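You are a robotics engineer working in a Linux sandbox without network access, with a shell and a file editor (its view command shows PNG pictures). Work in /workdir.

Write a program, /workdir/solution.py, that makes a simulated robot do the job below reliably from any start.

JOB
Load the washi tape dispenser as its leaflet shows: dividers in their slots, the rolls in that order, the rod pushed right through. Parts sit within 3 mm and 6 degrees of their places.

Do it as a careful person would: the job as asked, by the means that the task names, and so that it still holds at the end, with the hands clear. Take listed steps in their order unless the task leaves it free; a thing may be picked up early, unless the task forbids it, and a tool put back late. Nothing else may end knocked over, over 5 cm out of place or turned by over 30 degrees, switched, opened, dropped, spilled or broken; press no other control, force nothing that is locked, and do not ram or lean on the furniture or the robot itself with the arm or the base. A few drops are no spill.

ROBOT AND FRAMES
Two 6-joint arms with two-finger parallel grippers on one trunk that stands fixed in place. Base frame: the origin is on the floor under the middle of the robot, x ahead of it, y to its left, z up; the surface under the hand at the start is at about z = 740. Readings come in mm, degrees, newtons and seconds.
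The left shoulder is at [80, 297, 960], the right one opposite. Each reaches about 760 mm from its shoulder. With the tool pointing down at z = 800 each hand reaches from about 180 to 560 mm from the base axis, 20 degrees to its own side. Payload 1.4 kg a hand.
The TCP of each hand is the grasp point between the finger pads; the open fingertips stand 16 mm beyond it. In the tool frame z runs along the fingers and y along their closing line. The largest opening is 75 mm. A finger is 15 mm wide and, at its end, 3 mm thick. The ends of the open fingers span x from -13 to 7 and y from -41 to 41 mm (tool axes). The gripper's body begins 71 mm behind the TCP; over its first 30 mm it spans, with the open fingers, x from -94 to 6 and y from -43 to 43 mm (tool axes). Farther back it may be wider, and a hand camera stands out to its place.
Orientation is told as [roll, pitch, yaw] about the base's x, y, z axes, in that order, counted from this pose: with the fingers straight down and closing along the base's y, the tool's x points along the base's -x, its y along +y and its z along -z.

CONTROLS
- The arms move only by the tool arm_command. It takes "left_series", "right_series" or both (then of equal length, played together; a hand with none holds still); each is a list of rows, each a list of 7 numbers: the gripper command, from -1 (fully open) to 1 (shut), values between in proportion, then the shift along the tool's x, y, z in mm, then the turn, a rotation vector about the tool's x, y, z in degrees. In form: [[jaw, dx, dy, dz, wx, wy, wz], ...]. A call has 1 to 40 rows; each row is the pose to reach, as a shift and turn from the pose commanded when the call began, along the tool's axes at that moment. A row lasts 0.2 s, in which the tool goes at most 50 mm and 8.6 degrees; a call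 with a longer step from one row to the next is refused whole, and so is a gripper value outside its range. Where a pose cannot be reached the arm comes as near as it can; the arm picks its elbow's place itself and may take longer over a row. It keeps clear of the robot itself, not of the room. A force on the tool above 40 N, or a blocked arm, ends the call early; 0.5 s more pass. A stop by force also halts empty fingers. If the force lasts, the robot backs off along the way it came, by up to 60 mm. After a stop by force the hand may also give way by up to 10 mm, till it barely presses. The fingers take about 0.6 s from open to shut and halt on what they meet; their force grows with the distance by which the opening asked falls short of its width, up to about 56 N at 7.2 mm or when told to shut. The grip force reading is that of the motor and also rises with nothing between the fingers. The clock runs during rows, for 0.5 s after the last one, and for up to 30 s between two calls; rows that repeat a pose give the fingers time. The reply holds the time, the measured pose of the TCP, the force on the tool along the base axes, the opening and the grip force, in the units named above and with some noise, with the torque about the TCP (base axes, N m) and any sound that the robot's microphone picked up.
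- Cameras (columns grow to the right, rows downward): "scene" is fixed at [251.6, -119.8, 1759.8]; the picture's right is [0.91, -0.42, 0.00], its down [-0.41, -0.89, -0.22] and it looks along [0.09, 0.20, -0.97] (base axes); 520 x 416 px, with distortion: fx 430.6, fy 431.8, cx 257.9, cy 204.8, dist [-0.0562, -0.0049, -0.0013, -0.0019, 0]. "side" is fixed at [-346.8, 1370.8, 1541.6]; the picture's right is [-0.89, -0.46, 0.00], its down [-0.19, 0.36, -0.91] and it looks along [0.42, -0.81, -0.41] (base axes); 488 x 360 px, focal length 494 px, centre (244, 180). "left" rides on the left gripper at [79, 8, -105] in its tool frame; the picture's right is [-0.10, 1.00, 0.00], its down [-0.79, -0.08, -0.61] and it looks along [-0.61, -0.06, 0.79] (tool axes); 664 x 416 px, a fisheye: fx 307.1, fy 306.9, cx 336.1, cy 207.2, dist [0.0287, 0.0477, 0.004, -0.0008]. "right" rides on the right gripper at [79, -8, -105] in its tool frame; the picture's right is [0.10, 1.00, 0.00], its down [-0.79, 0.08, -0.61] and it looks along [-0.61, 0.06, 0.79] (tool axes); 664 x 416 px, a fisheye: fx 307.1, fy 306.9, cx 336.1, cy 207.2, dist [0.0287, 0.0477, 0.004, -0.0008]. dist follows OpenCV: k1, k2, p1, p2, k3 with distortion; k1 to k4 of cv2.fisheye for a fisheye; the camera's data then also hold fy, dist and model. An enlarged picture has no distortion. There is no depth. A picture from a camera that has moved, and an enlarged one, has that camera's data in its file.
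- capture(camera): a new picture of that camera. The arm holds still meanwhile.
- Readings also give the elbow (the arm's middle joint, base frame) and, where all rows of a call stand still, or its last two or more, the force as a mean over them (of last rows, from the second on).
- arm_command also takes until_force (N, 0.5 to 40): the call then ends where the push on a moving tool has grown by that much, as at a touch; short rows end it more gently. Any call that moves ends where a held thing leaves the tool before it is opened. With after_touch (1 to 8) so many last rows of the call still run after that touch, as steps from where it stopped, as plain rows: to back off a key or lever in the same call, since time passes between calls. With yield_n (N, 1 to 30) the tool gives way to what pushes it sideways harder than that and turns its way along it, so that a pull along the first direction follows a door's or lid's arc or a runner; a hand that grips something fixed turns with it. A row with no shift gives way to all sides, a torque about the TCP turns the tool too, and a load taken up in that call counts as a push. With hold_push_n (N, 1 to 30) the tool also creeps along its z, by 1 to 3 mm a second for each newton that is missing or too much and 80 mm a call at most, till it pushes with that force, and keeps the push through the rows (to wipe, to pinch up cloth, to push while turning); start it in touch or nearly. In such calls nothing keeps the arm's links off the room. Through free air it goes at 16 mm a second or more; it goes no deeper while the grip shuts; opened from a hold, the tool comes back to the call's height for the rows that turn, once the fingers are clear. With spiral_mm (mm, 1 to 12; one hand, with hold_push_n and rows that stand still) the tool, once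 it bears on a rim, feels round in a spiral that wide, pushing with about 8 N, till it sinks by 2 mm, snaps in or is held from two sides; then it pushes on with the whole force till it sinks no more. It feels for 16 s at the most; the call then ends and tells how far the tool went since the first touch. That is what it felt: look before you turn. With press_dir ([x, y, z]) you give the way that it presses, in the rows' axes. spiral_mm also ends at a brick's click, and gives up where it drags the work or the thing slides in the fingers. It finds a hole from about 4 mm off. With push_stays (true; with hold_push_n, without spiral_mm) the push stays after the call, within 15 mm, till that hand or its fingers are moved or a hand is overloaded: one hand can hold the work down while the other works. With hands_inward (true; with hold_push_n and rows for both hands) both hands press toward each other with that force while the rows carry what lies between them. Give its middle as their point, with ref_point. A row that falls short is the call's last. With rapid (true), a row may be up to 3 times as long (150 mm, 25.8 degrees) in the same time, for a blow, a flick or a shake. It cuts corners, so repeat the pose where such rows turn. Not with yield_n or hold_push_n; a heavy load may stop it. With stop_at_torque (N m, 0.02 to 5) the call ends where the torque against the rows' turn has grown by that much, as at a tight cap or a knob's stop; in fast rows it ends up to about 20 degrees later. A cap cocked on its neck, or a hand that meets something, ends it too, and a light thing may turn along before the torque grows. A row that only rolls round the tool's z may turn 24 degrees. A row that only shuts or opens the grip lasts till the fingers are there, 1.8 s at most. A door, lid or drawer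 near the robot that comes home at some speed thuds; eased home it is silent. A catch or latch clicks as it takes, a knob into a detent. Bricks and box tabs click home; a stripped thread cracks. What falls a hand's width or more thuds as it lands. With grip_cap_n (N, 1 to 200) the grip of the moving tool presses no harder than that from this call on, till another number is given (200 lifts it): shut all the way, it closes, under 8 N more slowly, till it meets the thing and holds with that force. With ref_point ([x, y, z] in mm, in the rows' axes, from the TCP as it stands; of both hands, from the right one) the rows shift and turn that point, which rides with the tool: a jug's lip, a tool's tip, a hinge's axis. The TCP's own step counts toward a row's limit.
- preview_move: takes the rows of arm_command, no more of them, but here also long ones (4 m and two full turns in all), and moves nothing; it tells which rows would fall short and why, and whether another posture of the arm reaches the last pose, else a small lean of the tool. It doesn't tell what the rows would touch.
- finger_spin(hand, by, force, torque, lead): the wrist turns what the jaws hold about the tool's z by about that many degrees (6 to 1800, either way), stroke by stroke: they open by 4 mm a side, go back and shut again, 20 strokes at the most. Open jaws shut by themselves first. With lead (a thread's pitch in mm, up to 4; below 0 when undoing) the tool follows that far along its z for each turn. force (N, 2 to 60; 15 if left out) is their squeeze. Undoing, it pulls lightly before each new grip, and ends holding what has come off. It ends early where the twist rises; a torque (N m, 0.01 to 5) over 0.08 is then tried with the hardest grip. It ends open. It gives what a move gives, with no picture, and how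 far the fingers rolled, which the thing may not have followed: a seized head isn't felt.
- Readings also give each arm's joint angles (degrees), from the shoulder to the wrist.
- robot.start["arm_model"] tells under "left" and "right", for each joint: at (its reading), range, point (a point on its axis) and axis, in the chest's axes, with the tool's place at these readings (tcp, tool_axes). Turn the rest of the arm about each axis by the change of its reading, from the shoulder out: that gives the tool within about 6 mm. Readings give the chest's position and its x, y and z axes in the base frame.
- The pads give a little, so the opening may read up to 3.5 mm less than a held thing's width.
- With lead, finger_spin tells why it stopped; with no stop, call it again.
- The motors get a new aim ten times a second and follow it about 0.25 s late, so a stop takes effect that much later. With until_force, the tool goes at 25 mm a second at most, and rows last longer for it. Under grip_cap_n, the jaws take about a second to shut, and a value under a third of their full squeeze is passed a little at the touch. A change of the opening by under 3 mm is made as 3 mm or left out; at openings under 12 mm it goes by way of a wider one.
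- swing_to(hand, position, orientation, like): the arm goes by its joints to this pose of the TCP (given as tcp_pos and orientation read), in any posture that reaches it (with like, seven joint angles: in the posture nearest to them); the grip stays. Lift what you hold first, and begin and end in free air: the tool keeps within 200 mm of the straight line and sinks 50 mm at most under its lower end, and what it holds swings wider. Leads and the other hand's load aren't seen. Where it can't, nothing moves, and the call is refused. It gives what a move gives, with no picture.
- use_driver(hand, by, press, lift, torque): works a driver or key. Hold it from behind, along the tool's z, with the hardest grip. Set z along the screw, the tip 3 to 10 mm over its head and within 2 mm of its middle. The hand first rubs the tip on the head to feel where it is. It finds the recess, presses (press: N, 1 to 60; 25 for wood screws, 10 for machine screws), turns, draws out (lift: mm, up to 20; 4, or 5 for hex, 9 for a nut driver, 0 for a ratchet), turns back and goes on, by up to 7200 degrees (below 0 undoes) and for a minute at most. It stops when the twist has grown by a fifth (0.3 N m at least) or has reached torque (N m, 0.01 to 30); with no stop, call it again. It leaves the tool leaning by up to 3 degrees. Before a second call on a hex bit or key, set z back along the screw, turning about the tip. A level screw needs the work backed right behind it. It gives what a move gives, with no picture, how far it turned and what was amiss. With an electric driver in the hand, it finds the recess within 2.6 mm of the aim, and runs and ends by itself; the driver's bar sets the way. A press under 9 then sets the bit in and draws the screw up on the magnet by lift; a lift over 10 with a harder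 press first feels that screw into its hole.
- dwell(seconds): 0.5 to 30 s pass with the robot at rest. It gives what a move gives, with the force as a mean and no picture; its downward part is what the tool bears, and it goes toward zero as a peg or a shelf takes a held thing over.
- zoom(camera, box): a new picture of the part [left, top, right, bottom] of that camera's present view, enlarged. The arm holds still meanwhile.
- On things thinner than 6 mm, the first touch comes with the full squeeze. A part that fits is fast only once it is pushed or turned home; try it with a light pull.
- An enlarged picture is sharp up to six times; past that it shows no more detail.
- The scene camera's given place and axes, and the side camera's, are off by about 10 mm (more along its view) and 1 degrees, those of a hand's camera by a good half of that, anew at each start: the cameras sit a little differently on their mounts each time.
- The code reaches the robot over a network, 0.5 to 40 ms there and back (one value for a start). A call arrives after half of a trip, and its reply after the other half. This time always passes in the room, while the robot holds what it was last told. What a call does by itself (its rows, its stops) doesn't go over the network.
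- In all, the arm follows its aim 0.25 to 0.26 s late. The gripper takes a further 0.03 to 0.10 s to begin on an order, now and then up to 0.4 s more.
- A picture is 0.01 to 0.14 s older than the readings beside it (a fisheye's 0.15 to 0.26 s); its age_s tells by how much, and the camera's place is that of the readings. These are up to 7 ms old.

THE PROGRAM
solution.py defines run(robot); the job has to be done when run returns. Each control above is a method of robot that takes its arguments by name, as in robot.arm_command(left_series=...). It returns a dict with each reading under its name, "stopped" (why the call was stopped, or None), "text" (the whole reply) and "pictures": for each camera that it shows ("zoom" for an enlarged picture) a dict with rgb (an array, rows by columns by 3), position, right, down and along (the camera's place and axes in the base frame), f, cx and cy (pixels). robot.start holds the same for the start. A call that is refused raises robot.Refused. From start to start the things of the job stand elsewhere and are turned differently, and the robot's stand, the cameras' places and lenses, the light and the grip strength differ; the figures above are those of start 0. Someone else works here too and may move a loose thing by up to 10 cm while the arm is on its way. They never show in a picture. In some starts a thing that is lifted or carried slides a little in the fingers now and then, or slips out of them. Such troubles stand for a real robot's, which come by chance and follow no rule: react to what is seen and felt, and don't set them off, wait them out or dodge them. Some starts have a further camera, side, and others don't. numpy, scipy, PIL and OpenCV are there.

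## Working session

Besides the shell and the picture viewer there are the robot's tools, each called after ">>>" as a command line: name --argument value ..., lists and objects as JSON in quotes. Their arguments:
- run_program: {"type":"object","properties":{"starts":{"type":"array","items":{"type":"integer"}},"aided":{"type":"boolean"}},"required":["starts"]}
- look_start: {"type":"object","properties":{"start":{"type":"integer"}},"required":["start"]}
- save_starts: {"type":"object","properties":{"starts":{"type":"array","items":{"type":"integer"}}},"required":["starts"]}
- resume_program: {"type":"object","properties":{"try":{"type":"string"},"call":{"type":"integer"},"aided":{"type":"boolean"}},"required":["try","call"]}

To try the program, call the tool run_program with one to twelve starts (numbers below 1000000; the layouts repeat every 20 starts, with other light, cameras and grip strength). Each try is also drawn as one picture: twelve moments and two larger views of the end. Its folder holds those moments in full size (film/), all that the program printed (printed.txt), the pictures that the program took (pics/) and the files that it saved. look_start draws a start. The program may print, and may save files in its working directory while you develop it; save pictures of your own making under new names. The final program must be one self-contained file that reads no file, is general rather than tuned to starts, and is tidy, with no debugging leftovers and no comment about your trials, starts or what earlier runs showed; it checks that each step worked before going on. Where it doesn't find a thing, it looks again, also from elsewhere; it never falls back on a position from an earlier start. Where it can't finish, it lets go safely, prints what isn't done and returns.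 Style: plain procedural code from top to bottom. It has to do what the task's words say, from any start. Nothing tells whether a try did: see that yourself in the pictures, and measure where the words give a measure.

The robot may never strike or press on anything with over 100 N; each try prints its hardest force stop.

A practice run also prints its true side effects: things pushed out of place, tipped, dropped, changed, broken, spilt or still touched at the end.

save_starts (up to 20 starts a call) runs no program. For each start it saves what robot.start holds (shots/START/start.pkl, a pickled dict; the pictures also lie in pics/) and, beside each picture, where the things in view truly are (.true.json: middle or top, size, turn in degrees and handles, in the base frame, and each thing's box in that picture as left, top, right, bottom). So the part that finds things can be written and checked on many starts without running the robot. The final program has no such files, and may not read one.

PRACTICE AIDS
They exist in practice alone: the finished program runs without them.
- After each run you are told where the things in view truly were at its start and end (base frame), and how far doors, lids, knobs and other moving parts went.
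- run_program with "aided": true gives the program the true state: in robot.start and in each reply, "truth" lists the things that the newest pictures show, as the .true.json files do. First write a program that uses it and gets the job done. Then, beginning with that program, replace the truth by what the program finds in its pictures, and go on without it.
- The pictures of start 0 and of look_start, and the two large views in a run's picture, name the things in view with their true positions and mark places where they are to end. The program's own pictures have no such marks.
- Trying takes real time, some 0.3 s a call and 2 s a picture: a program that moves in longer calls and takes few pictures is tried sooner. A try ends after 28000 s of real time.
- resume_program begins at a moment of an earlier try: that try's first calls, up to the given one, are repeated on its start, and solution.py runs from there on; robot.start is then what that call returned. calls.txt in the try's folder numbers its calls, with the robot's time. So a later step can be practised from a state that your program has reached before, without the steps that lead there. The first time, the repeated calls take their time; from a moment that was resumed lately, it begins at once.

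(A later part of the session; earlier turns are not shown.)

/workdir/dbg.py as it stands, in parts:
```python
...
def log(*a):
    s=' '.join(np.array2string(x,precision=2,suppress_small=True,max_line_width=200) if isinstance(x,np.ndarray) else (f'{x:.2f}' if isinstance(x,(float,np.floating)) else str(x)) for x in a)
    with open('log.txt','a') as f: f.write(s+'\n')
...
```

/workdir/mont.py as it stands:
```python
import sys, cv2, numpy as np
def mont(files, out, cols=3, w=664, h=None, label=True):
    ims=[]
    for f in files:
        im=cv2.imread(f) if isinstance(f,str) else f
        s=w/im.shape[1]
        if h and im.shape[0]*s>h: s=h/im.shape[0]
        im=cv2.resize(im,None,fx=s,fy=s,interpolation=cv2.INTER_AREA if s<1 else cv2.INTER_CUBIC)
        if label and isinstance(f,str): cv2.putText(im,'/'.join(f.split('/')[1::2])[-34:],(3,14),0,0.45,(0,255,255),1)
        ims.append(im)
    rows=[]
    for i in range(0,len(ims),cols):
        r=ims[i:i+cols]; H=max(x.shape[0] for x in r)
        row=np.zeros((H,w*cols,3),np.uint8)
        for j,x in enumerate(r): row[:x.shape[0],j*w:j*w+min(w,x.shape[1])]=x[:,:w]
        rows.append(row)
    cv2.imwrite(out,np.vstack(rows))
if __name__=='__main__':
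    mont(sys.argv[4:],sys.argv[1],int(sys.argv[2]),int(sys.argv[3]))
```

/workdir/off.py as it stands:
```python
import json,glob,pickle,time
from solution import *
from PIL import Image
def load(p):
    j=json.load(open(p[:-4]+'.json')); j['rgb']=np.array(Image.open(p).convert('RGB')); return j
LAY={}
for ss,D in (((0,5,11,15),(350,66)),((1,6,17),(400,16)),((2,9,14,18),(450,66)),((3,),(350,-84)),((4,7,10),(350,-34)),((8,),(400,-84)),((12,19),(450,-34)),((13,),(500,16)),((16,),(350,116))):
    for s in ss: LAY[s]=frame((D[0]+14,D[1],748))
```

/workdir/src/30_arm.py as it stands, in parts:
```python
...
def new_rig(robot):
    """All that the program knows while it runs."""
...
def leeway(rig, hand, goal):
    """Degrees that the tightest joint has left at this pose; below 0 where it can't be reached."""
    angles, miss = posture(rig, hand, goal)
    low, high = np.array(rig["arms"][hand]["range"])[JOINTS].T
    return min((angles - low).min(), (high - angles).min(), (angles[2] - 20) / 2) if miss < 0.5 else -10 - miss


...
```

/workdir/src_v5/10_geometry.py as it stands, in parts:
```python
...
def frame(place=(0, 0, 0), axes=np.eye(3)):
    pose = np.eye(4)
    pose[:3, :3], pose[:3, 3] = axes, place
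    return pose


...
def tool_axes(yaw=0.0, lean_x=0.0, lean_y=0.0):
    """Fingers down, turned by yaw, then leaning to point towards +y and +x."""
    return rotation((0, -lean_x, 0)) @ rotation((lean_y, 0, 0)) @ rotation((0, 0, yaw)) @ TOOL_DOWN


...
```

>>> run_program --starts '[56,76,57,58,59,60,61,62]'

```text
start 56: the program ran to its end; ended at 541 s after 518 calls; force stops 0; side effects: none; picture: runs/027_start56/film.png
truly, at the start (base frame, mm): wooden divider middle [384.0, -104.0, 772.0], turned -90.0 degrees; wooden divider middle [384.0, -144.0, 772.0], turned -90.0 degrees; wooden divider middle [384.0, -184.0, 772.0], turned -90.0 degrees; pink washi roll middle [354.0, 292.0, 771.0], turned 0.0 degrees; yellow washi roll middle [354.0, 396.0, 771.0], turned 0.0 degrees; green washi roll middle [354.0, 240.0, 771.0], turned 0.0 degrees; blue washi roll middle [354.0, 344.0, 771.0], turned 0.0 degrees; knobbed rod middle [249.0, -141.0, 766.0], turned 1.0 degrees; tape dispenser middle [350.0, 116.0, 776.0], turned -90.0 degrees; tape project board middle [334.0, 96.0, 753.0], turned -90.0 degrees; dispenser leaflet middle [644.0, 177.0, 873.0], turned -76.0 degrees; painting cloth middle [561.0, 607.0, 760.0], its own corners [[543.0, 604.0, 741.0], [502.0, 526.0, 747.0], [606.0, 577.0, 741.0], [656.0, 713.0, 758.0]], 29% lying open
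truly, at the end (base frame, mm): wooden divider middle [369.0, 79.0, 780.0], turned -92.0 degrees; wooden divider middle [370.0, 108.0, 780.0], turned -92.0 degrees; wooden divider middle [371.0, 137.0, 780.0], turned -92.0 degrees; pink washi roll middle [371.0, 150.0, 785.0], turned -2.0 degrees; yellow washi roll middle [370.0, 122.0, 785.0], turned -2.0 degrees; green washi roll middle [368.0, 93.0, 785.0], turned 178.0 degrees; blue washi roll middle [368.0, 64.0, 785.0], turned 178.0 degrees; knobbed rod middle [369.0, 96.0, 785.0], turned 178.0 degrees; tape dispenser middle [356.0, 109.0, 776.0], turned -92.0 degrees; tape project board middle [335.0, 94.0, 753.0], turned -90.0 degrees; dispenser leaflet middle [644.0, 177.0, 873.0], turned -76.0 degrees; painting cloth middle [561.0, 607.0, 760.0], its own corners [[543.0, 604.0, 741.0], [502.0, 526.0, 747.0], [606.0, 577.0, 741.0], [656.0, 713.0, 758.0]], 29% lying open
Done: the dispenser holds its dividers, the rolls pink, yellow, green, blue and the rod.

start 76: the program ran to its end; ended at 560 s after 535 calls; force stops 0; side effects: none; picture: runs/027_start76/film.png
truly, at the start (base frame, mm): wooden divider middle [384.0, -104.0, 772.0], turned -90.0 degrees; wooden divider middle [384.0, -144.0, 772.0], turned -90.0 degrees; wooden divider middle [384.0, -184.0, 772.0], turned -90.0 degrees; pink washi roll middle [354.0, 292.0, 771.0], turned 0.0 degrees; yellow washi roll middle [354.0, 396.0, 771.0], turned 0.0 degrees; green washi roll middle [354.0, 240.0, 771.0], turned 0.0 degrees; blue washi roll middle [354.0, 344.0, 771.0], turned 0.0 degrees; knobbed rod middle [249.0, -141.0, 766.0], turned 1.0 degrees; tape dispenser middle [350.0, 116.0, 776.0], turned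 -90.0 degrees; tape project board middle [334.0, 96.0, 753.0], turned -90.0 degrees; dispenser leaflet middle [644.0, 177.0, 873.0], turned -76.0 degrees; painting cloth middle [561.0, 607.0, 760.0], its own corners [[543.0, 604.0, 741.0], [502.0, 526.0, 747.0], [606.0, 577.0, 741.0], [655.0, 713.0, 758.0]], 29% lying open
truly, at the end (base frame, mm): wooden divider middle [370.0, 109.0, 780.0], turned -92.0 degrees; wooden divider middle [370.0, 80.0, 780.0], turned -92.0 degrees; wooden divider middle [371.0, 138.0, 780.0], turned -92.0 degrees; pink washi roll middle [372.0, 153.0, 785.0], turned -2.0 degrees; yellow washi roll middle [371.0, 125.0, 785.0], turned -1.0 degrees; green washi roll middle [369.0, 94.0, 785.0], turned 178.0 degrees; blue washi roll middle [368.0, 67.0, 785.0], turned -1.0 degrees; knobbed rod middle [370.0, 97.0, 785.0], turned 178.0 degrees; tape dispenser middle [356.0, 110.0, 776.0], turned -92.0 degrees; tape project board middle [336.0, 95.0, 753.0], turned -90.0 degrees; dispenser leaflet middle [644.0, 177.0, 873.0], turned -76.0 degrees; painting cloth middle [561.0, 607.0, 760.0], its own corners [[543.0, 604.0, 741.0], [502.0, 526.0, 747.0], [606.0, 577.0, 741.0], [655.0, 713.0, 758.0]], 29% lying open
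Done: the dispenser holds its dividers, the rolls pink, yellow, green, blue and the rod.

start 57: the program ran to its end; ended at 522 s after 498 calls; force stops 0; side effects: none; picture: runs/027_start57/film.png
truly, at the start (base frame, mm): wooden divider middle [434.0, -204.0, 772.0], turned -90.0 degrees; wooden divider middle [434.0, -244.0, 772.0], turned -90.0 degrees; wooden divider middle [434.0, -284.0, 772.0], turned -90.0 degrees; pink washi roll middle [404.0, 192.0, 771.0], turned 0.0 degrees; yellow washi roll middle [404.0, 296.0, 771.0], turned 0.0 degrees; green washi roll middle [404.0, 140.0, 771.0], turned 0.0 degrees; blue washi roll middle [404.0, 244.0, 771.0], turned 0.0 degrees; knobbed rod middle [299.0, -241.0, 766.0], turned 1.0 degrees; tape dispenser middle [400.0, 16.0, 776.0], turned -90.0 degrees; tape project board middle [384.0, -4.0, 753.0], turned -90.0 degrees
truly, at the end (base frame, mm): wooden divider middle [420.0, 39.0, 780.0], turned -92.0 degrees; wooden divider middle [418.0, -18.0, 780.0], turned -92.0 degrees; wooden divider middle [419.0, 10.0, 780.0], turned -92.0 degrees; pink washi roll middle [421.0, 54.0, 785.0], turned -2.0 degrees; yellow washi roll middle [420.0, 26.0, 785.0], turned -2.0 degrees; green washi roll middle [418.0, -3.0, 785.0], turned -2.0 degrees; blue washi roll middle [418.0, -32.0, 785.0], turned -1.0 degrees; knobbed rod middle [418.0, -2.0, 785.0], turned -4.0 degrees; tape dispenser middle [405.0, 11.0, 776.0], turned -92.0 degrees; tape project board middle [385.0, -5.0, 753.0], turned -90.0 degrees
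Done: the dispenser holds its dividers, the rolls pink, yellow, green, blue and the rod.

start 58: the program ran to its end; ended at 555 s after 537 calls; force stops 0; side effects: none; picture: runs/027_start58/film.png
truly, at the start (base frame, mm): wooden divider middle [484.0, -154.0, 772.0], turned -90.0 degrees; wooden divider middle [484.0, -194.0, 772.0], turned -90.0 degrees; wooden divider middle [484.0, -234.0, 772.0], turned -90.0 degrees; pink washi roll middle [454.0, 242.0, 771.0], turned 0.0 degrees; yellow washi roll middle [454.0, 346.0, 771.0], turned 0.0 degrees; green washi roll middle [454.0, 190.0, 771.0], turned 0.0 degrees; blue washi roll middle [454.0, 294.0, 771.0], turned 0.0 degrees; knobbed rod middle [349.0, -191.0, 766.0], turned 1.0 degrees; tape dispenser middle [450.0, 66.0, 776.0], turned -90.0 degrees; tape project board middle [434.0, 46.0, 753.0], turned -90.0 degrees
truly, at the end (base frame, mm): wooden divider middle [472.0, 89.0, 780.0], turned -92.0 degrees; wooden divider middle [471.0, 61.0, 780.0], turned -92.0 degrees; wooden divider middle [470.0, 32.0, 780.0], turned -92.0 degrees; pink washi roll middle [471.0, 104.0, 785.0], turned 178.0 degrees; yellow washi roll middle [471.0, 75.0, 785.0], turned -2.0 degrees; green washi roll middle [469.0, 47.0, 785.0], turned 178.0 degrees; blue washi roll middle [468.0, 16.0, 785.0], turned -2.0 degrees; knobbed rod middle [470.0, 48.0, 785.0], turned -2.0 degrees; tape dispenser middle [456.0, 61.0, 776.0], turned -92.0 degrees; tape project board middle [436.0, 45.0, 753.0], turned -90.0 degrees
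Done: the dispenser holds its dividers, the rolls pink, yellow, green, blue and the rod.

start 59: the program ran to its end; ended at 565 s after 521 calls; force stops 0; side effects: none; picture: runs/027_start59/film.png
truly, at the start (base frame, mm): wooden divider middle [484.0, -254.0, 772.0], turned -90.0 degrees; wooden divider middle [484.0, -294.0, 772.0], turned -90.0 degrees; wooden divider middle [484.0, -334.0, 772.0], turned -90.0 degrees; pink washi roll middle [454.0, 142.0, 771.0], turned 0.0 degrees; yellow washi roll middle [454.0, 246.0, 771.0], turned 0.0 degrees; green washi roll middle [454.0, 90.0, 771.0], turned 0.0 degrees; blue washi roll middle [454.0, 194.0, 771.0], turned 0.0 degrees; knobbed rod middle [349.0, -291.0, 766.0], turned 1.0 degrees
truly, at the end (base frame, mm): wooden divider middle [471.0, -37.0, 780.0], turned -91.0 degrees; wooden divider middle [472.0, -9.0, 780.0], turned -91.0 degrees; wooden divider middle [470.0, -67.0, 780.0], turned -91.0 degrees; pink washi roll middle [472.0, 6.0, 785.0], turned -3.0 degrees; yellow washi roll middle [471.0, -25.0, 785.0], turned -1.0 degrees; green washi roll middle [470.0, -52.0, 785.0], turned -1.0 degrees; blue washi roll middle [469.0, -81.0, 785.0], turned -1.0 degrees; knobbed rod middle [470.0, -50.0, 785.0], turned -2.0 degrees
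Done: the dispenser holds its dividers, the rolls pink, yellow, green, blue and the rod.

start 60: the program ran to its end; ended at 552 s after 517 calls; force stops 0; side effects: none; picture: runs/027_start60/film.png
truly, at the start (base frame, mm): wooden divider middle [384.0, -154.0, 772.0], turned -90.0 degrees; wooden divider middle [384.0, -194.0, 772.0], turned -90.0 degrees; wooden divider middle [384.0, -234.0, 772.0], turned -90.0 degrees; pink washi roll middle [354.0, 242.0, 771.0], turned 0.0 degrees; yellow washi roll middle [354.0, 346.0, 771.0], turned 0.0 degrees; green washi roll middle [354.0, 190.0, 771.0], turned 0.0 degrees; blue washi roll middle [354.0, 294.0, 771.0], turned 0.0 degrees; knobbed rod middle [249.0, -191.0, 766.0], turned 1.0 degrees; tape project board middle [334.0, 46.0, 753.0], turned -90.0 degrees; tape dispenser middle [350.0, 66.0, 776.0], turned -90.0 degrees; dispenser leaflet middle [655.0, -2.0, 873.0], turned -101.0 degrees
truly, at the end (base frame, mm): wooden divider middle [372.0, 87.0, 780.0], turned -92.0 degrees; wooden divider middle [370.0, 29.0, 780.0], turned -92.0 degrees; wooden divider middle [371.0, 58.0, 780.0], turned -92.0 degrees; pink washi roll middle [372.0, 101.0, 785.0], turned -1.0 degrees; yellow washi roll middle [371.0, 71.0, 785.0], turned -2.0 degrees; green washi roll middle [371.0, 42.0, 785.0], turned -2.0 degrees; blue washi roll middle [370.0, 17.0, 785.0], turned -2.0 degrees; knobbed rod middle [370.0, 46.0, 785.0], turned 178.0 degrees; tape dispenser middle [357.0, 58.0, 776.0], turned -92.0 degrees; tape project board middle [336.0, 44.0, 753.0], turned -90.0 degrees; dispenser leaflet middle [655.0, -2.0, 873.0], turned -101.0 degrees
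Done: the dispenser holds its dividers, the rolls pink, yellow, green, blue and the rod.

start 61: the program ran to its end; ended at 525 s after 496 calls; force stops 0; side effects: none; picture: runs/027_start61/film.png
truly, at the start (base frame, mm): wooden divider middle [434.0, -204.0, 772.0], turned -90.0 degrees; wooden divider middle [434.0, -244.0, 772.0], turned -90.0 degrees; wooden divider middle [434.0, -284.0, 772.0], turned -90.0 degrees; pink washi roll middle [404.0, 192.0, 771.0], turned 0.0 degrees; yellow washi roll middle [404.0, 296.0, 771.0], turned 0.0 degrees; green washi roll middle [404.0, 140.0, 771.0], turned 0.0 degrees; blue washi roll middle [404.0, 244.0, 771.0], turned 0.0 degrees; knobbed rod middle [299.0, -241.0, 766.0], turned 1.0 degrees; tape dispenser middle [400.0, 16.0, 776.0], turned -90.0 degrees; tape project board middle [384.0, -4.0, 753.0], turned -90.0 degrees; dispenser leaflet middle [663.0, 2.0, 873.0], turned -93.0 degrees
truly, at the end (base frame, mm): wooden divider middle [420.0, 39.0, 780.0], turned -92.0 degrees; wooden divider middle [419.0, -19.0, 780.0], turned -92.0 degrees; wooden divider middle [420.0, 10.0, 780.0], turned -92.0 degrees; pink washi roll middle [420.0, 54.0, 785.0], turned 178.0 degrees; yellow washi roll middle [420.0, 24.0, 785.0], turned 0.0 degrees; green washi roll middle [419.0, -2.0, 785.0], turned -2.0 degrees; blue washi roll middle [418.0, -34.0, 785.0], turned -2.0 degrees; knobbed rod middle [419.0, -3.0, 785.0], turned 179.0 degrees; tape dispenser middle [405.0, 10.0, 776.0], turned -92.0 degrees; tape project board middle [385.0, -5.0, 753.0], turned -90.0 degrees; dispenser leaflet middle [663.0, 2.0, 873.0], turned -93.0 degrees
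Done: the dispenser holds its dividers, the rolls pink, yellow, green, blue and the rod.

start 62: the program ran to its end; ended at 595 s after 555 calls; force stops 0; side effects: none; picture: runs/027_start62/film.png
truly, at the start (base frame, mm): wooden divider middle [484.0, -154.0, 772.0], turned -90.0 degrees; wooden divider middle [484.0, -194.0, 772.0], turned -90.0 degrees; wooden divider middle [484.0, -234.0, 772.0], turned -90.0 degrees; pink washi roll middle [454.0, 242.0, 771.0], turned 0.0 degrees; yellow washi roll middle [454.0, 346.0, 771.0], turned 0.0 degrees; green washi roll middle [454.0, 190.0, 771.0], turned 0.0 degrees; blue washi roll middle [454.0, 294.0, 771.0], turned 0.0 degrees; knobbed rod middle [349.0, -191.0, 766.0], turned 1.0 degrees
truly, at the end (base frame, mm): wooden divider middle [473.0, 90.0, 780.0], turned -92.0 degrees; wooden divider middle [472.0, 61.0, 780.0], turned -92.0 degrees; wooden divider middle [471.0, 33.0, 780.0], turned -92.0 degrees; pink washi roll middle [472.0, 105.0, 785.0], turned 178.0 degrees; yellow washi roll middle [471.0, 75.0, 785.0], turned -2.0 degrees; green washi roll middle [471.0, 47.0, 785.0], turned -2.0 degrees; blue washi roll middle [470.0, 19.0, 785.0], turned -2.0 degrees; knobbed rod middle [471.0, 48.0, 785.0], turned -2.0 degrees
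Setting the rod failed: the rod is not where it was.
Done: the dispenser holds its dividers, the rolls pink, yellow, green, blue and the rod.
```

```bash
cd /workdir && for s in 56 76 57 58 59 60 61 62; do ./lg $s | grep -E "^RESULT .* roll" | awk -v s=$s '{gsub(/[\[\]]/,""); printf "%s(%.1f,%.1f) ", substr($2,1,1), $5, $6; if (NR%4==0) printf "| "} END {print s}'; done; for s in 56 76 57 58 59 60 61 62; do ./lg $s | grep -E "TROUBLE|NOTE (left|right|short)" | cut -c1-200; done;  ./lg 62 | grep -B7 -A3 TROUBLE | cut -c1-200; ./lg 58 | grep -E "ease|roll" | sed -n 1,60p | cut -c1-170
```

```text
p(-0.3,-1.6) y(-0.3,-1.6) g(-0.4,-1.1) b(-0.1,-1.3) | p(-0.4,-1.1) y(-0.6,-1.9) g(-0.5,-1.2) b(-0.1,-1.1) | p(-0.4,-1.3) y(-0.6,-1.7) g(-0.5,-1.2) b(-0.1,-1.1) | 56
p(-0.3,-0.6) y(0.4,0.8) g(-0.3,-1.0) b(-0.3,0.4) | p(-0.2,0.1) y(0.3,0.6) g(-0.3,-0.6) b(-0.3,0.9) | p(0.5,-0.2) y(0.2,1.3) g(-0.3,-0.6) b(-0.3,1.1) | 76
p(0.5,0.6) y(0.6,0.9) g(0.6,0.6) b(0.2,0.6) | p(0.5,0.2) y(0.5,0.8) g(0.6,1.1) b(0.2,0.5) | p(0.4,0.4) y(0.7,0.8) g(-0.1,0.7) b(0.2,0.7) | 57
p(-0.2,0.7) y(0.8,0.0) g(-0.3,0.7) b(-0.3,-1.6) | p(-0.3,0.8) y(0.5,-0.4) g(-0.4,0.8) b(-0.4,-1.4) | p(-0.3,0.9) y(0.6,-0.2) g(-0.5,0.7) b(-0.5,-1.3) | 58
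p(0.4,0.2) y(-0.2,-2.2) g(0.0,-0.8) b(-0.3,-0.3) | p(0.0,0.7) y(-0.4,-2.5) g(-0.0,-0.0) b(-0.4,-0.3) | p(-0.4,1.2) y(-0.4,-1.9) g(-0.0,0.0) b(-0.4,-0.2) | 59
p(0.2,0.0) y(-0.3,-1.3) g(0.7,-1.9) b(0.2,1.7) | p(0.1,0.7) y(-0.4,-1.5) g(0.6,-1.7) b(0.3,1.7) | p(0.2,0.4) y(-0.6,-2.0) g(0.5,-1.4) b(0.3,2.1) | 60
p(0.6,0.7) y(0.4,-0.9) g(-0.2,2.3) b(0.2,-1.2) | p(0.2,1.4) y(0.3,-0.6) g(-0.3,2.3) b(0.2,-1.0) | p(-0.5,1.2) y(0.3,-1.0) g(-0.1,2.2) b(0.3,-0.9) | 61
p(-0.3,0.8) y(-0.3,-0.7) g(0.4,0.4) b(0.7,0.5) | p(-0.6,0.9) y(-0.4,-0.8) g(0.3,0.2) b(0.7,0.6) | p(-0.5,0.4) y(-0.6,-1.2) g(0.3,0.3) b(0.1,0.9) | 62
TROUBLE roll blocked
NOTE short left 5.40 elbow: [250.0, 216.1, 1146.0] left hand out of reach, approached as far as the arm can: row 5 (row 5: joint 4 at its end (1 is at the shoulder); short by 9.0 mm and 0.0 d
NOTE short left 6.90 elbow: [236.0, 187.9, 1144.0] left hand out of reach, approached as far as the arm can: row 7 (row 7: joint 4 at its end (1 is at the shoulder); short by 30.0 mm and 0.0 
TROUBLE the rod is not where it was 546.90 534
 push 123.41 15.10 7 knob [-1.11 -81.48 39.37 -0.67 0.17 0.55] [-1.8 -15.1 0.1] [-4. 12.2 20.9]
 push 126.10 16.90 7 knob [-1.23 -78.78 38.82 -0.96 0.35 0.09] [-1.2 -16.9 2.] [-4. 11.3 20.8]
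 push 125.77 19.40 7 knob [-1.19 -79.03 38.73 -2.16 0.21 -0.29] [-4.2 -19.4 4.3] [-4.4 12.5 21.9]
 push 125.59 18.40 7 knob [-1.13 -79.18 35.91 -2.41 0.39 -0.6] [-0.5 -18.4 6.7] [-5. 12.5 22.2]
 watch right 0.35 [-21.6 -0.4 29.6 -1.1 -4.8 0.2] err [-25.9 -11.3 27.6 -3.3 -4.2 -0.2] q [39. 45. 70. 41. 106. 36.]
 watch right 0.48 [-19.8 11.6 35.4 0.8 -2.3 0.8] err [-24.2 0.6 33.4 -1.4 -1.7 0.4] q [39. 45. 70. 41. 106. 36.]
loose rod 0.36 [-31.86 -0.58 20.17 0.09 0. 0.69] 225
TROUBLE the rod is not where it was 546.90 534
 watch right 0.67 [22.6 -5.7 -23.7 1.2 2.5 0.] err [-2.7 -4.5 1.7 -0.8 1.8 0.7] q [11. 21. 96. 46. 59. -56.]
 watch left 0.68 [-7.4 -3.9 -1. -1.3 -0.2 0.8] err [-15. -0.5 1.9 -2.5 0.5 1.1] q [-6. 18. 95. 61. 58. -78.]
NOTE dispenser [468.3 60.6 748. 0. 0. -1.6] [-0.2 0.1 -0. 0.3 -0.8 -0.2 0.1 0.4 0.1 -0.3 0.1 -0.1] [-0.3 -0.1 -0.2 0.6 0.2 0.2 0.3 -0.3 0.3 -0.1 0.3 0.1]
spot pink roll left 26.10 0.74 [-10.14 175.39 23.45 0.05 -0. -0.03]
loose pink roll 0.80 [-0.24 -1.32 1.48 -0.53 -0. 0.31] 90
loose pink roll 0.65 [0.46 -0.03 0.18 0.5 0. 0.57] 91
loose pink roll 0.70 [-0.7 -1.41 0.24 -0.66 -0. -0.93] 92
held pink roll 0.75 [0.72 0.78 0.77] [3.38 49.68 101.1 2.23 -0.3 0.23] dT [-0.3 0.2 0. -0.1 -0. -0.1] dG [-0.5 0.3 0.5 0.9 0. 0.6] F [3.3 -0.8 0.7] 211.20 93
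held pink roll 0.73 [0.69 0.66 0.79] [-1. 44.03 82.61 0.56 0.32 -0.16] dT [-0.1 -0.6 0.1 -0.1 0.1 0.1] dG [0. 0. -0.1 0.3 -0. -0.2] F [1.6 -0.5 -0.1] 215.00 95
 ease 1.06 9.61 [1.6 -0.5 -0.1]
 ease -0.18 9.10 [1.9 -0.8 -0.2]
 ease -1.28 6.82 [-0.1 -0.2 1.3]
 ease -0.06 6.92 [-0.6 0.6 -0.3]
 ease 0.63 4.54 [-0.6 0.7 0.2]
 ease 0.48 2.83 [-0.7 1. 0.1]
 ease -0.48 -2.07 [-1.5 1.4 0.]
held pink roll 0.71 [0.67 0.66 0.74] [0.28 42.64 71.33 -0.78 -0.26 0.18] dT [-0.6 0.3 -0.2 -0. -0. -0.2] dG [-0.1 -0.2 -0. -0.3 -0. -0.1] F [-1.5 1.4 0.] 221.40 97
held pink roll 0.70 [0.69 0.69 0.71] [1.55 41.82 55.36 -0.15 0.11 0.26] dT [-0.7 0.8 0.1 -0.1 0.1 -0.1] dG [0.3 -0.1 -0.1 -0.3 -0. 0.] F [-2.2 1.7 -0.1] 223.60 99
held pink roll 0.71 [0.68 0.7 0.67] [-0.19 42.39 51.77 -0.19 0.18 0.17] dT [0.3 -0.5 -0.1 -0.1 0.1 0.1] dG [0.1 -0.1 -0.1 -0.1 -0. -0.1] F [1.4 -0.1 0.5] 225.30 101
held pink roll 0.70 [0.68 0.74 0.62] [-1. 43.25 47.49 0.04 -0.2 -0.29] dT [0.2 -0.4 -0.2 0. -0.1 0.1] dG [-0. 0. -0. 0.2 0. -0.] F [1.6 -0.7 -0.4] 227.10 103
RESULT pink roll 0.77 [-0.25 0.72 0.05 0.57 -0. 1.23] 230.80
spot yellow roll left 16.82 0.81 [-10.08 279.33 23.51 0.17 -0. 0.05]
loose yellow roll 0.76 [2.94 0.61 2.52 0.51 0. 0.59] 109
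loose yellow roll 0.72 [-0.08 -0. -0.35 -0.76 -0. -0.8] 110
loose yellow roll 0.74 [-0.42 1.75 -0.34 -0.08 -0. 0.27] 111
loose yellow roll 0.61 [-0.18 0.59 0.3 0.66 0. 0.9] 112
loose yellow roll 0.68 [0.34 -0.52 0.61 -0.25 -0. -0.41] 113
held yellow roll 0.73 [0.7 0.68 0.8] [5.52 19. 97.01 0.33 -0.4 0.02] dT [-0. 0.1 0.1 0.1 -0. -0.] dG [-0.7 -0.2 -0.9 -1. -0. 0.3] F [-2.7 1.1 -0.9] 258.10 114
held yellow roll 0.73 [0.68 0.73 0.81] [0.25 17.3 84.96 -0.65 0.32 -0.04] dT [-0.9 1.4 0.4 -0. 0.2 -0.1] dG [-0.1 -0.2 0. -0.6 -0. -0.2] F [0.3 -0.8 0.5] 261.60 116
held yellow roll 0.72 [0.68 0.75 0.81] [0.41 13.54 85.2 -0.22 0.29 0.17] dT [-0.2 0.1 -0.5 0.1 -0.1 0.] dG [-0. 0. 0. 0. -0. -0.] F [-2. 2.6 0.3] 263.40 118
 ease -0.78 12.20 [-2. 2.6 0.3]
 ease 0.04 8.21 [2.1 -1.3 -0.4]
 ease 0.14 6.97 [-1.7 2.3 0.6]
 ease 0.78 4.39 [-0.6 -0.8 -0.1]
 ease 0.29 2.29 [0.5 0.1 0.2]
 ease -0.79 -0.53 [-0.4 -0.6 0.8]
held yellow roll 0.72 [0.67 0.74 0.77] [-0.84 12.83 72.32 0. 0.4 0.04] dT [-0.1 -0.7 0.1 -0. 0.1 0.] dG [0.1 -0.1 -0. -0. -0. -0.1] F [-0.4 -0.6 0.8] 268.80 120
held yellow roll 0.70 [0.67 0.73 0.69] [1.51 11.75 52.15 -0.11 0.03 -0.17] dT [0.5 -1. -0.2 -0.1 0. 0.1] dG [0.2 -0.1 -0.1 -0.1 0. -0.3] F [0.3 0.1 1.6] 271.00 122
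held yellow roll 0.71 [0.66 0.7 0.71] [-1.37 14.69 50.57 0.18 0.3 -0.33] dT [0.6 -0.7 0.2 -0.1 0. 0.1] dG [-0. 0. -0. 0. 0. -0.1] F [1.9 -0.9 -0.5] 272.80 124
held yellow roll 0.70 [0.49 0.68 0.66] [-0.05 14.57 47.84 -0.07 -1.07 0.31] dT [-0.3 0.5 -1. 0.1 -0.8 -0.5] dG [0.2 -0.1 -0.4 0.2 -0. -0.1] F [-1.9 1.7 -0.8] 274.60 126
RESULT yellow roll 0.84 [0.76 0.03 0.09 0.39 0. 0.01] 278.30
spot green roll left 28.09 0.75 [-10.22 123.71 23.39 0.13 -0. -0.07]
loose green roll 0.77 [-1.42 -2.92 1.99 -0.98 0. 0.14] 132
loose green roll 0.73 [-0.58 -0.66 0.35 0.48 -0. 0.33] 133
loose green roll 0.70 [-0.24 -0.67 -0.58 -0.27 -0. -0.54] 134
held green roll 0.71 [0.67 0.79 0.8] [7.53 -6.13 100.87 1.87 -0.3 0.45] dT [0. 0. 0. 0.1 -0.1 0.] dG [-0.6 0.4 -0. 1. -0. 0.9] F [-3. 2.5 -1.4] 301.80 135
held green roll 0.69 [0.66 0.57 0.75] [2.08 -10.69 84.13 0.7 0.44 1.21] dT [-0.7 0.8 0.8 -0. 0.2 -0.1] dG [1.2 0.1 0.9 0. 0. 0.5] F [4. -1.5 0.8] 305.10 137
held green roll 0.70 [0.66 0.79 0.75] [-1.6 -14.91 82.94 0.01 0.1 0.02] dT [0.3 0.1 0.3 -0.2 -0.1 -0.1] dG [-1.3 0. -1. -0. -0. -0.1] F [2.1 -2.2 -0.1] 306.70 139
 ease -0.58 9.94 [2.1 -2.2 -0.1]
 ease 0.12 9.28 [0.5 -0.4 0.7]
 ease -0.72 6.62 [0.3 0.3 1.]
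 ease -0.11 4.48 [-0.2 0. 0.5]
 ease -1.05 1.40 [-1.3 0.9 0.5]
 ease -0.24 1.09 [1.7 -1.2 -1.1]
 ease -0.33 -2.44 [1.5 -0.9 1.]
held green roll 0.68 [0.67 0.73 0.7] [-0.32 -15.68 71.39 0.01 -0.09 -0.42] dT [-0.1 -0.9 -0.8 0.2 0.1 0.2] dG [-0.1 -0.1 0.1 0.1 0. -0.2] F [1.5 -0.9 1.] 312.90 141
held green roll 0.67 [0.69 0.77 0.62] [0.16 -15.72 51.57 -0.06 0.02 -0.18] dT [0.2 -1.2 -0.5 0.2 0.1 0.1] dG [0.3 0. -0.2 0.1 0. 0.1] F [0.2 0.3 1.1] 314.90 143
held green roll 0.67 [0.67 0.76 0.56] [-0.19 -13.17 47. -0.28 -0. 0.03] dT [-0.2 0.2 -0.1 0.1 -0. -0.] dG [0.3 -0. -0.1 -0.1 -0. 0.] F [1.6 -0.8 2.] 316.40 145
RESULT green roll 0.84 [-0.33 0.73 0.08 0.24 0. -0.14] 320.10
spot blue roll left 25.77 0.75 [-10.14 227.51 23.57 0.11 -0. -0.04]
loose blue roll 0.86 [1.99 -0.31 1.96 -0.3 0. 0.08] 151
loose blue roll 0.84 [-0.46 -0.31 0.19 0.12 -0. 0.03] 152
loose blue roll 0.67 [-0.56 -0.49 -0.54 0.1 -0. 0.14] 153
```

```bash
cd /workdir && grep -l "NOTE short" runs/02[5-7]*/log.txt; grep -l "roll blocked" runs/027*/log.txt; grep -B14 -A12 "roll blocked" runs/027*/log.txt -h | sed 's/  */ /g' | cut -c1-170; d=runs/027_start62; ls $d | grep -E "o22[2-9]"; grep -E "^53[0-5] " $d/calls.txt; ls $d/pics | tail -60 | grep png | tr '\n' ' '
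```

```text
runs/025_start49/log.txt
runs/025_start53/log.txt
runs/025_start56/log.txt
runs/026_start56/log.txt
runs/027_start58/log.txt
runs/027_start59/log.txt
runs/027_start76/log.txt
loose green roll 0.64 [-0.56 0.14 -0.22 0.04 -0. 0.02] 130
loose green roll 0.62 [-0.27 -0.16 -0.21 0.28 0. 0.02] 131
closed 19.8 15.5 306.70
 watch left 0.67 [ 6. 7.1 -2.4 1.8 0.1 0.1] err [-1.9 5.8 -5.9 -0.8 3.6 1.8] q [ 38. 13. 116. 29. 109. 34.]
held green roll 0.69 [0.66 0.75 0.75] [ 6.39 -7.6 96.79 0.19 -0.32 -0.56] dT [-0.2 0.1 0. 0.2 -0. -0.1] dG [-0. -0.3 0.7 -1.2 -0. -0.6] F [-1.7 2.2 0.3] 311.50 132
held green roll 0.69 [0.63 0.72 0.73] [ 1.44 -12.35 86.74 -0.36 0.1 0.21] dT [-0.8 0.8 0.2 -0.2 0.1 -0.2] dG [ 0.1 -0.1 -0.1 -0.4 -0. 0. ] F [0.1 0.1 0.1] 314.40 134
held green roll 0.67 [0.63 0.67 0.76] [ -0.61 -14.31 84.92 0.43 0.13 0.26] dT [ 0.3 -0.2 0. 0. 0. 0.1] dG [-0.1 0.2 -0.1 0.4 -0. 0.3] F [0. 0.7 1.5] 316.00 136
 ease 0.01 11.92 [0. 0.7 1.5]
 ease 0.47 8.97 [ 2.5 -2.4 -0.4]
 ease -0.55 6.71 [-2.4 2.1 -0.6]
 ease -1.04 5.46 [ 1.5 -1.8 5.2]
 ease -0.22 5.47 [-2.6 0.6 3.8]
 ease -0.76 4.96 [-0.2 -0.9 8.5]
held green roll 0.68 [0.63 0.66 0.77] [ 0.22 -16.63 78.82 -0.45 -0.41 -0.34] dT [ 0. -1.3 -0.8 0.2 -0.1 0.1] dG [-0.4 -0.2 0.1 -0.1 -0. -0.2] F [-0.2 -0.9 8.5] 321.50 138
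TROUBLE roll blocked
held green roll 0.69 [0.64 0.7 0.72] [ -2.83 -13.56 80.72 -0.22 0.66 -0.16] dT [ 0.3 0.4 0.5 -0. 0.1 0.1] dG [-0.1 -0.1 0.1 -0.4 -0. -0.1] F [-0.8 1.3 0.3] 323.10 140
held green roll 0.69 [0.64 0.71 0.75] [ -0.25 -13.92 85.12 0.13 0.41 0.03] dT [-0. 0.5 0.2 -0.1 -0. -0.2] dG [ 0. 0. -0. 0.1 -0. 0.1] F [-0.9 1.9 0.4] 324.70 142
 ease 0.40 12.12 [-0.9 1.9 0.4]
 ease 1.15 9.98 [-0.9 1.8 0.8]
 ease -0.02 9.88 [-2.2 0.6 -0.3]
 ease 0.41 8.09 [ 0. -0.2 2. ]
 ease 0.02 5.60 [ 0.4 -0.3 1.1]
 ease -0.24 2.39 [-2.1 1.3 0.5]
 ease 0.16 -0.62 [-1.8 1. -0.1]
held green roll 0.66 [0.64 0.66 0.74] [ 0.72 -13.88 72.32 0.14 0.02 0.08] dT [-0.4 0.3 0.3 -0.2 0.1 -0.2] dG [ 0. -0. 0. -0.1 -0. 0. ] F [-1.8 1. -0.1] 331.00 144
held green roll 0.67 [0.63 0.68 0.73] [ 0.9 -14.4 54.04 0.69 0.05 0.44] dT [-0.5 0.2 0.1 0. 0. 0.1] dG [ 0. 0.2 -0.2 0.5 -0. 0.6] F [-0.3 0.2 0.8] 333.00 146
held green roll 0.67 [0.64 0.72 0.61] [ -1.29 -15.22 47.89 -0.15 -0.1 -0.44] dT [ 0.9 -1.3 -0.3 0.2 0.1 0.2] dG [ 0.1 -0.1 -0.1 0. 0. -0.4] F [1.6 0. 0.1] 334.60 148
o222_held.jpg
o223_loose.jpg
o224_nodisp.jpg
o225_loose.jpg
o226_loose.jpg
o227_loose.jpg
o228_seated.jpg
o229_seated.jpg
530 545.9 s arm_command
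531 546.9 s arm_command
532 546.9 s zoom
533 548.3 s zoom
534 550.1 s zoom
535 553.7 s arm_command
532_zoom.png 534_zoom.png 536_zoom.png 538_zoom.png 540_zoom.png 543_zoom.png 545_zoom.png 547_zoom.png 549_zoom.png 551_zoom.png 553_zoom.png 555_zoom.png 557_zoom.png 559_zoom.png 561_zoom.png 563_zoom.png 566_zoom.png 568_zoom.png 577_zoom.png 578_zoom.png 579_zoom.png 583_zoom.png 586_zoom.png 589_zoom.png 590_zoom.png 593_zoom.png 594_zoom.png 596_zoom.png 598_zoom.png 599_zoom.png 
```

```bash
cd /workdir && d=runs/027_start62; ./lg 62 | grep -E "^ watch right|RESULT rod|loose rod" | tail -12 | cut -c1-170; python3 mont.py /tmp/m.png 3 560 $d/o223_loose.jpg $d/o224_nodisp.jpg $d/o225_loose.jpg
```

```text
 watch right 0.35 [-21.6 -0.4 29.6 -1.1 -4.8 0.2] err [-25.9 -11.3 27.6 -3.3 -4.2 -0.2] q [39. 45. 70. 41. 106. 36.]
 watch right 0.48 [-19.8 11.6 35.4 0.8 -2.3 0.8] err [-24.2 0.6 33.4 -1.4 -1.7 0.4] q [39. 45. 70. 41. 106. 36.]
loose rod 0.36 [-31.86 -0.58 20.17 0.09 0. 0.69] 225
 watch right 0.67 [22.6 -5.7 -23.7 1.2 2.5 0.] err [-2.7 -4.5 1.7 -0.8 1.8 0.7] q [11. 21. 96. 46. 59. -56.]
 watch right 0.62 [-3.5 5.4 -5.9 0.6 -0.5 0.2] err [-3.1 -3.3 -3.6 -0.5 0.4 -0.8] q [39. 45. 70. 41. 107. 36.]
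loose rod 0.84 [1.58 -0.46 -2.85 0.68 -0. 0.63] 226
RESULT rod 125.13 [1.58 -64.77 34.55 0.68 -0. 0.63] 569.80
 watch right 0.67 [-0.4 0.9 0.1 -0.1 0.1 0.1] err [-3.5 -2.3 -3.5 -0.6 0.5 -0.7] q [38. 45. 69. 43. 107. 36.]
loose rod 0.81 [1.78 0.3 -2.44 1.07 -0. 0.67] 227
RESULT rod 125.44 [1.78 -64.46 34.96 1.07 -0. 0.67] 573.40
 watch right 0.68 [0. -1.3 1.8 -0.1 0.5 -0.4] err [-4.6 -2.6 -1.6 -0.5 1.7 -1.] q [12. 14. 100. 48. 61. -56.]
 watch right 0.69 [0.2 0.4 -0.1 0. 0. 0.1] err [-4.4 -2.2 -1.7 -0.5 1.7 -1.] q [12. 14. 100. 48. 61. -56.]
```

View /tmp/m.png

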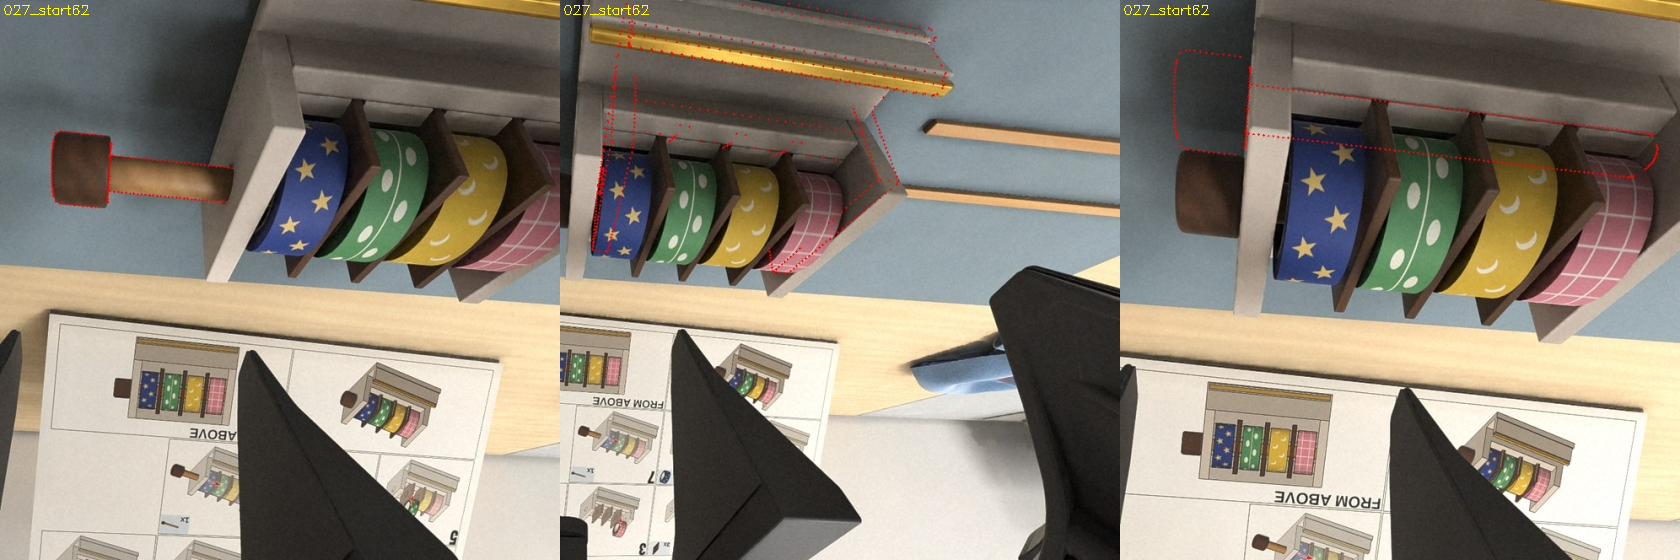

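```bash
cd /workdir && python3 - <<'E'
import re,glob,numpy as np
rows=[]
for d in sorted(glob.glob('runs/02[4-9]_*')):
    try: L=open(d+'/log.txt').read().split('\n')
    except: continue
    for line in L:
        m=re.match(r'\s+watch (\w+) (\S+) \[(.*?)\] err \[(.*?)\] q \[(.*?)\]',line)
        if m: rows.append((float(m[2]),np.linalg.norm(np.array(m[3].split(),float)[:3]),d[5:],m[1],m[5]))
        m=re.match(r'held (?:\w+ roll|\w+) (\S+) ',line)
        if m: rows.append((float(m[1]),0,d[5:],'side',''))
print(len(rows)); 
for r in sorted(r for r in rows if r[3]!='side')[:16]: print(r)
print(sorted(r for r in rows if r[3]=='side')[:6])
print(np.percentile([r[1] for r in rows if r[3]!='side'],[50,90,99,100]))
E
cat > t15.py <<'E'
from off import *
class R: pass
r=R(); r.start=pickle.load(open('shots/4/start.pkl','rb')); rig=new_rig(r)
seen=set()
for s in range(20):
    key=tuple(LAY[s][:2,3].tolist())
    if key in seen: continue
    seen.add(key)
    print(key,[[round(leeway(rig,'right',LAY[s]@frame((x,y,z),tool_axes(0,l)))) for y in (-120,-50)] for x,z,l in ((10,115,28),(-15,130,20),(-20,135,15))],
      [round(leeway(rig,h,frame((np.clip(key[0]-54,290,480),sd*max(sd*key[1]+90,20),z),tool_axes(0,l)))) for h,sd in (('left',1),('right',-1)) for z,l in ((960,0),(945,10))])
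E
python3 t15.py; grep -h "NOTE short" runs/02[57]*/log.txt | cut -c1-190 | grep -v " 2[89][0-9]\."
```

```text
1991
(0.17, np.float64(58.940817775120834), '024_start48', 'left', ' 20.  17.  78.  58.  62. -48.')
(0.17, np.float64(58.9866086497605), '024_start48', 'left', ' 19.  17.  78.  59.  62. -49.')
(0.17, np.float64(68.66826049930201), '024_start48', 'left', ' 20.  17.  78.  58.  62. -48.')
(0.18, np.float64(58.625932828399414), '024_start48', 'left', ' 19.  17.  78.  59.  62. -49.')
(0.26, np.float64(83.70304653953761), '024_start44', 'left', ' 18. -19. 142.  31.  64. -47.')
(0.27, np.float64(84.0674729012357), '024_start44', 'left', ' 18. -19. 142.  31.  64. -47.')
(0.35, np.float64(36.6453271236593), '027_start62', 'right', ' 39.  45.  70.  41. 106.  36.')
(0.36, np.float64(9.013878188659973), '025_start54', 'left', ' -7.  18.  94.  63.  59. -79.')
(0.48, np.float64(42.1872018507983), '027_start62', 'right', ' 39.  45.  70.  41. 106.  36.')
(0.54, np.float64(3.1336879231984796), '027_start59', 'left', ' 26.  35. 104.   9.  72.  22.')
(0.57, np.float64(2.808914381037628), '025_start52', 'left', ' 26.  37. 101.  12.  74.  23.')
(0.58, np.float64(2.9223278392404914), '025_start54', 'left', ' 12.  19. 119.  13.  70.  14.')
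(0.58, np.float64(3.556683848755748), '025_start50', 'left', ' 32.   9. 132.   6.  78.  32.')
(0.58, np.float64(4.5793012567421245), '025_start53', 'left', '18. 38. 98. 11. 68. 17.')
(0.58, np.float64(10.24792661956554), '025_start55', 'right', ' 47.  29.  95.  35. 108.  41.')
(0.59, np.float64(3.681032463861192), '024_start48', 'left', ' 37.  30. 112.   0.  78.  34.')
[(0.54, 0, '025_start54', 'side', ''), (0.54, 0, '027_start59', 'side', ''), (0.55, 0, '025_start50', 'side', ''), (0.55, 0, '025_start50', 'side', ''), (0.55, 0, '025_start50', 'side', ''), (0.55, 0, '025_start50', 'side', '')]
[ 2.90774814  9.1270921  42.06114185 84.0674729 ]
(364.0, 66.0) [[44, 36], [42, 34], [40, 31]] [16, 28, 9, 22]
(414.0, 16.0) [[43, 37], [41, 34], [38, 31]] [10, 25, 8, 23]
(464.0, 66.0) [[32, 23], [29, 19], [26, 15]] [7, 24, -12, 12]
(364.0, -84.0) [[45, 51], [50, 49], [48, 46]] [9, 22, 16, 29]
(364.0, -34.0) [[51, 47], [50, 45], [47, 42]] [12, 24, 15, 27]
(414.0, -84.0) [[49, 45], [47, 43], [44, 40]] [2, 18, 13, 28]
(464.0, -34.0) [[40, 35], [38, 32], [35, 29]] [-4, 16, 5, 22]
(514.0, 16.0) [[29, 21], [26, 17], [22, 11]] [-16, 13, -27, 9]
(364.0, 116.0) [[39, 29], [36, 26], [34, 23]] [17, 29, 9, 22]
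NOTE short left 5.30 elbow: [246.0, 212.0, 1146.9] left hand out of reach, approached as far as the arm can: row 7 (row 7: joint 4 at its end (1 is at the shoulder); short by 16.0 mm and 0.0
NOTE short left 5.80 elbow: [242.9, 208.0, 1149.1] left hand out of reach, approached as far as the arm can: row 7 (row 7: joint 4 at its end (1 is at the shoulder); short by 25.0 mm and 0.0
NOTE short right 79.80 bow: [269.0, -241.1, 1136.1] right hand out of reach, approached as far as the arm can: row 8 (row 8: joint 4 at its end (1 is at the shoulder); short by 24.0 mm and 4
NOTE short right 125.60 bow: [268.9, -244.2, 1137.0] right hand out of reach, approached as far as the arm can: row 7 (row 7: joint 4 at its end (1 is at the shoulder); short by 22.0 mm and 
NOTE short left 5.40 elbow: [250.0, 216.1, 1146.0] left hand out of reach, approached as far as the arm can: row 5 (row 5: joint 4 at its end (1 is at the shoulder); short by 9.0 mm and 0.0 
NOTE short left 6.90 elbow: [236.0, 187.9, 1144.0] left hand out of reach, approached as far as the arm can: row 7 (row 7: joint 4 at its end (1 is at the shoulder); short by 30.0 mm and 0.0
```

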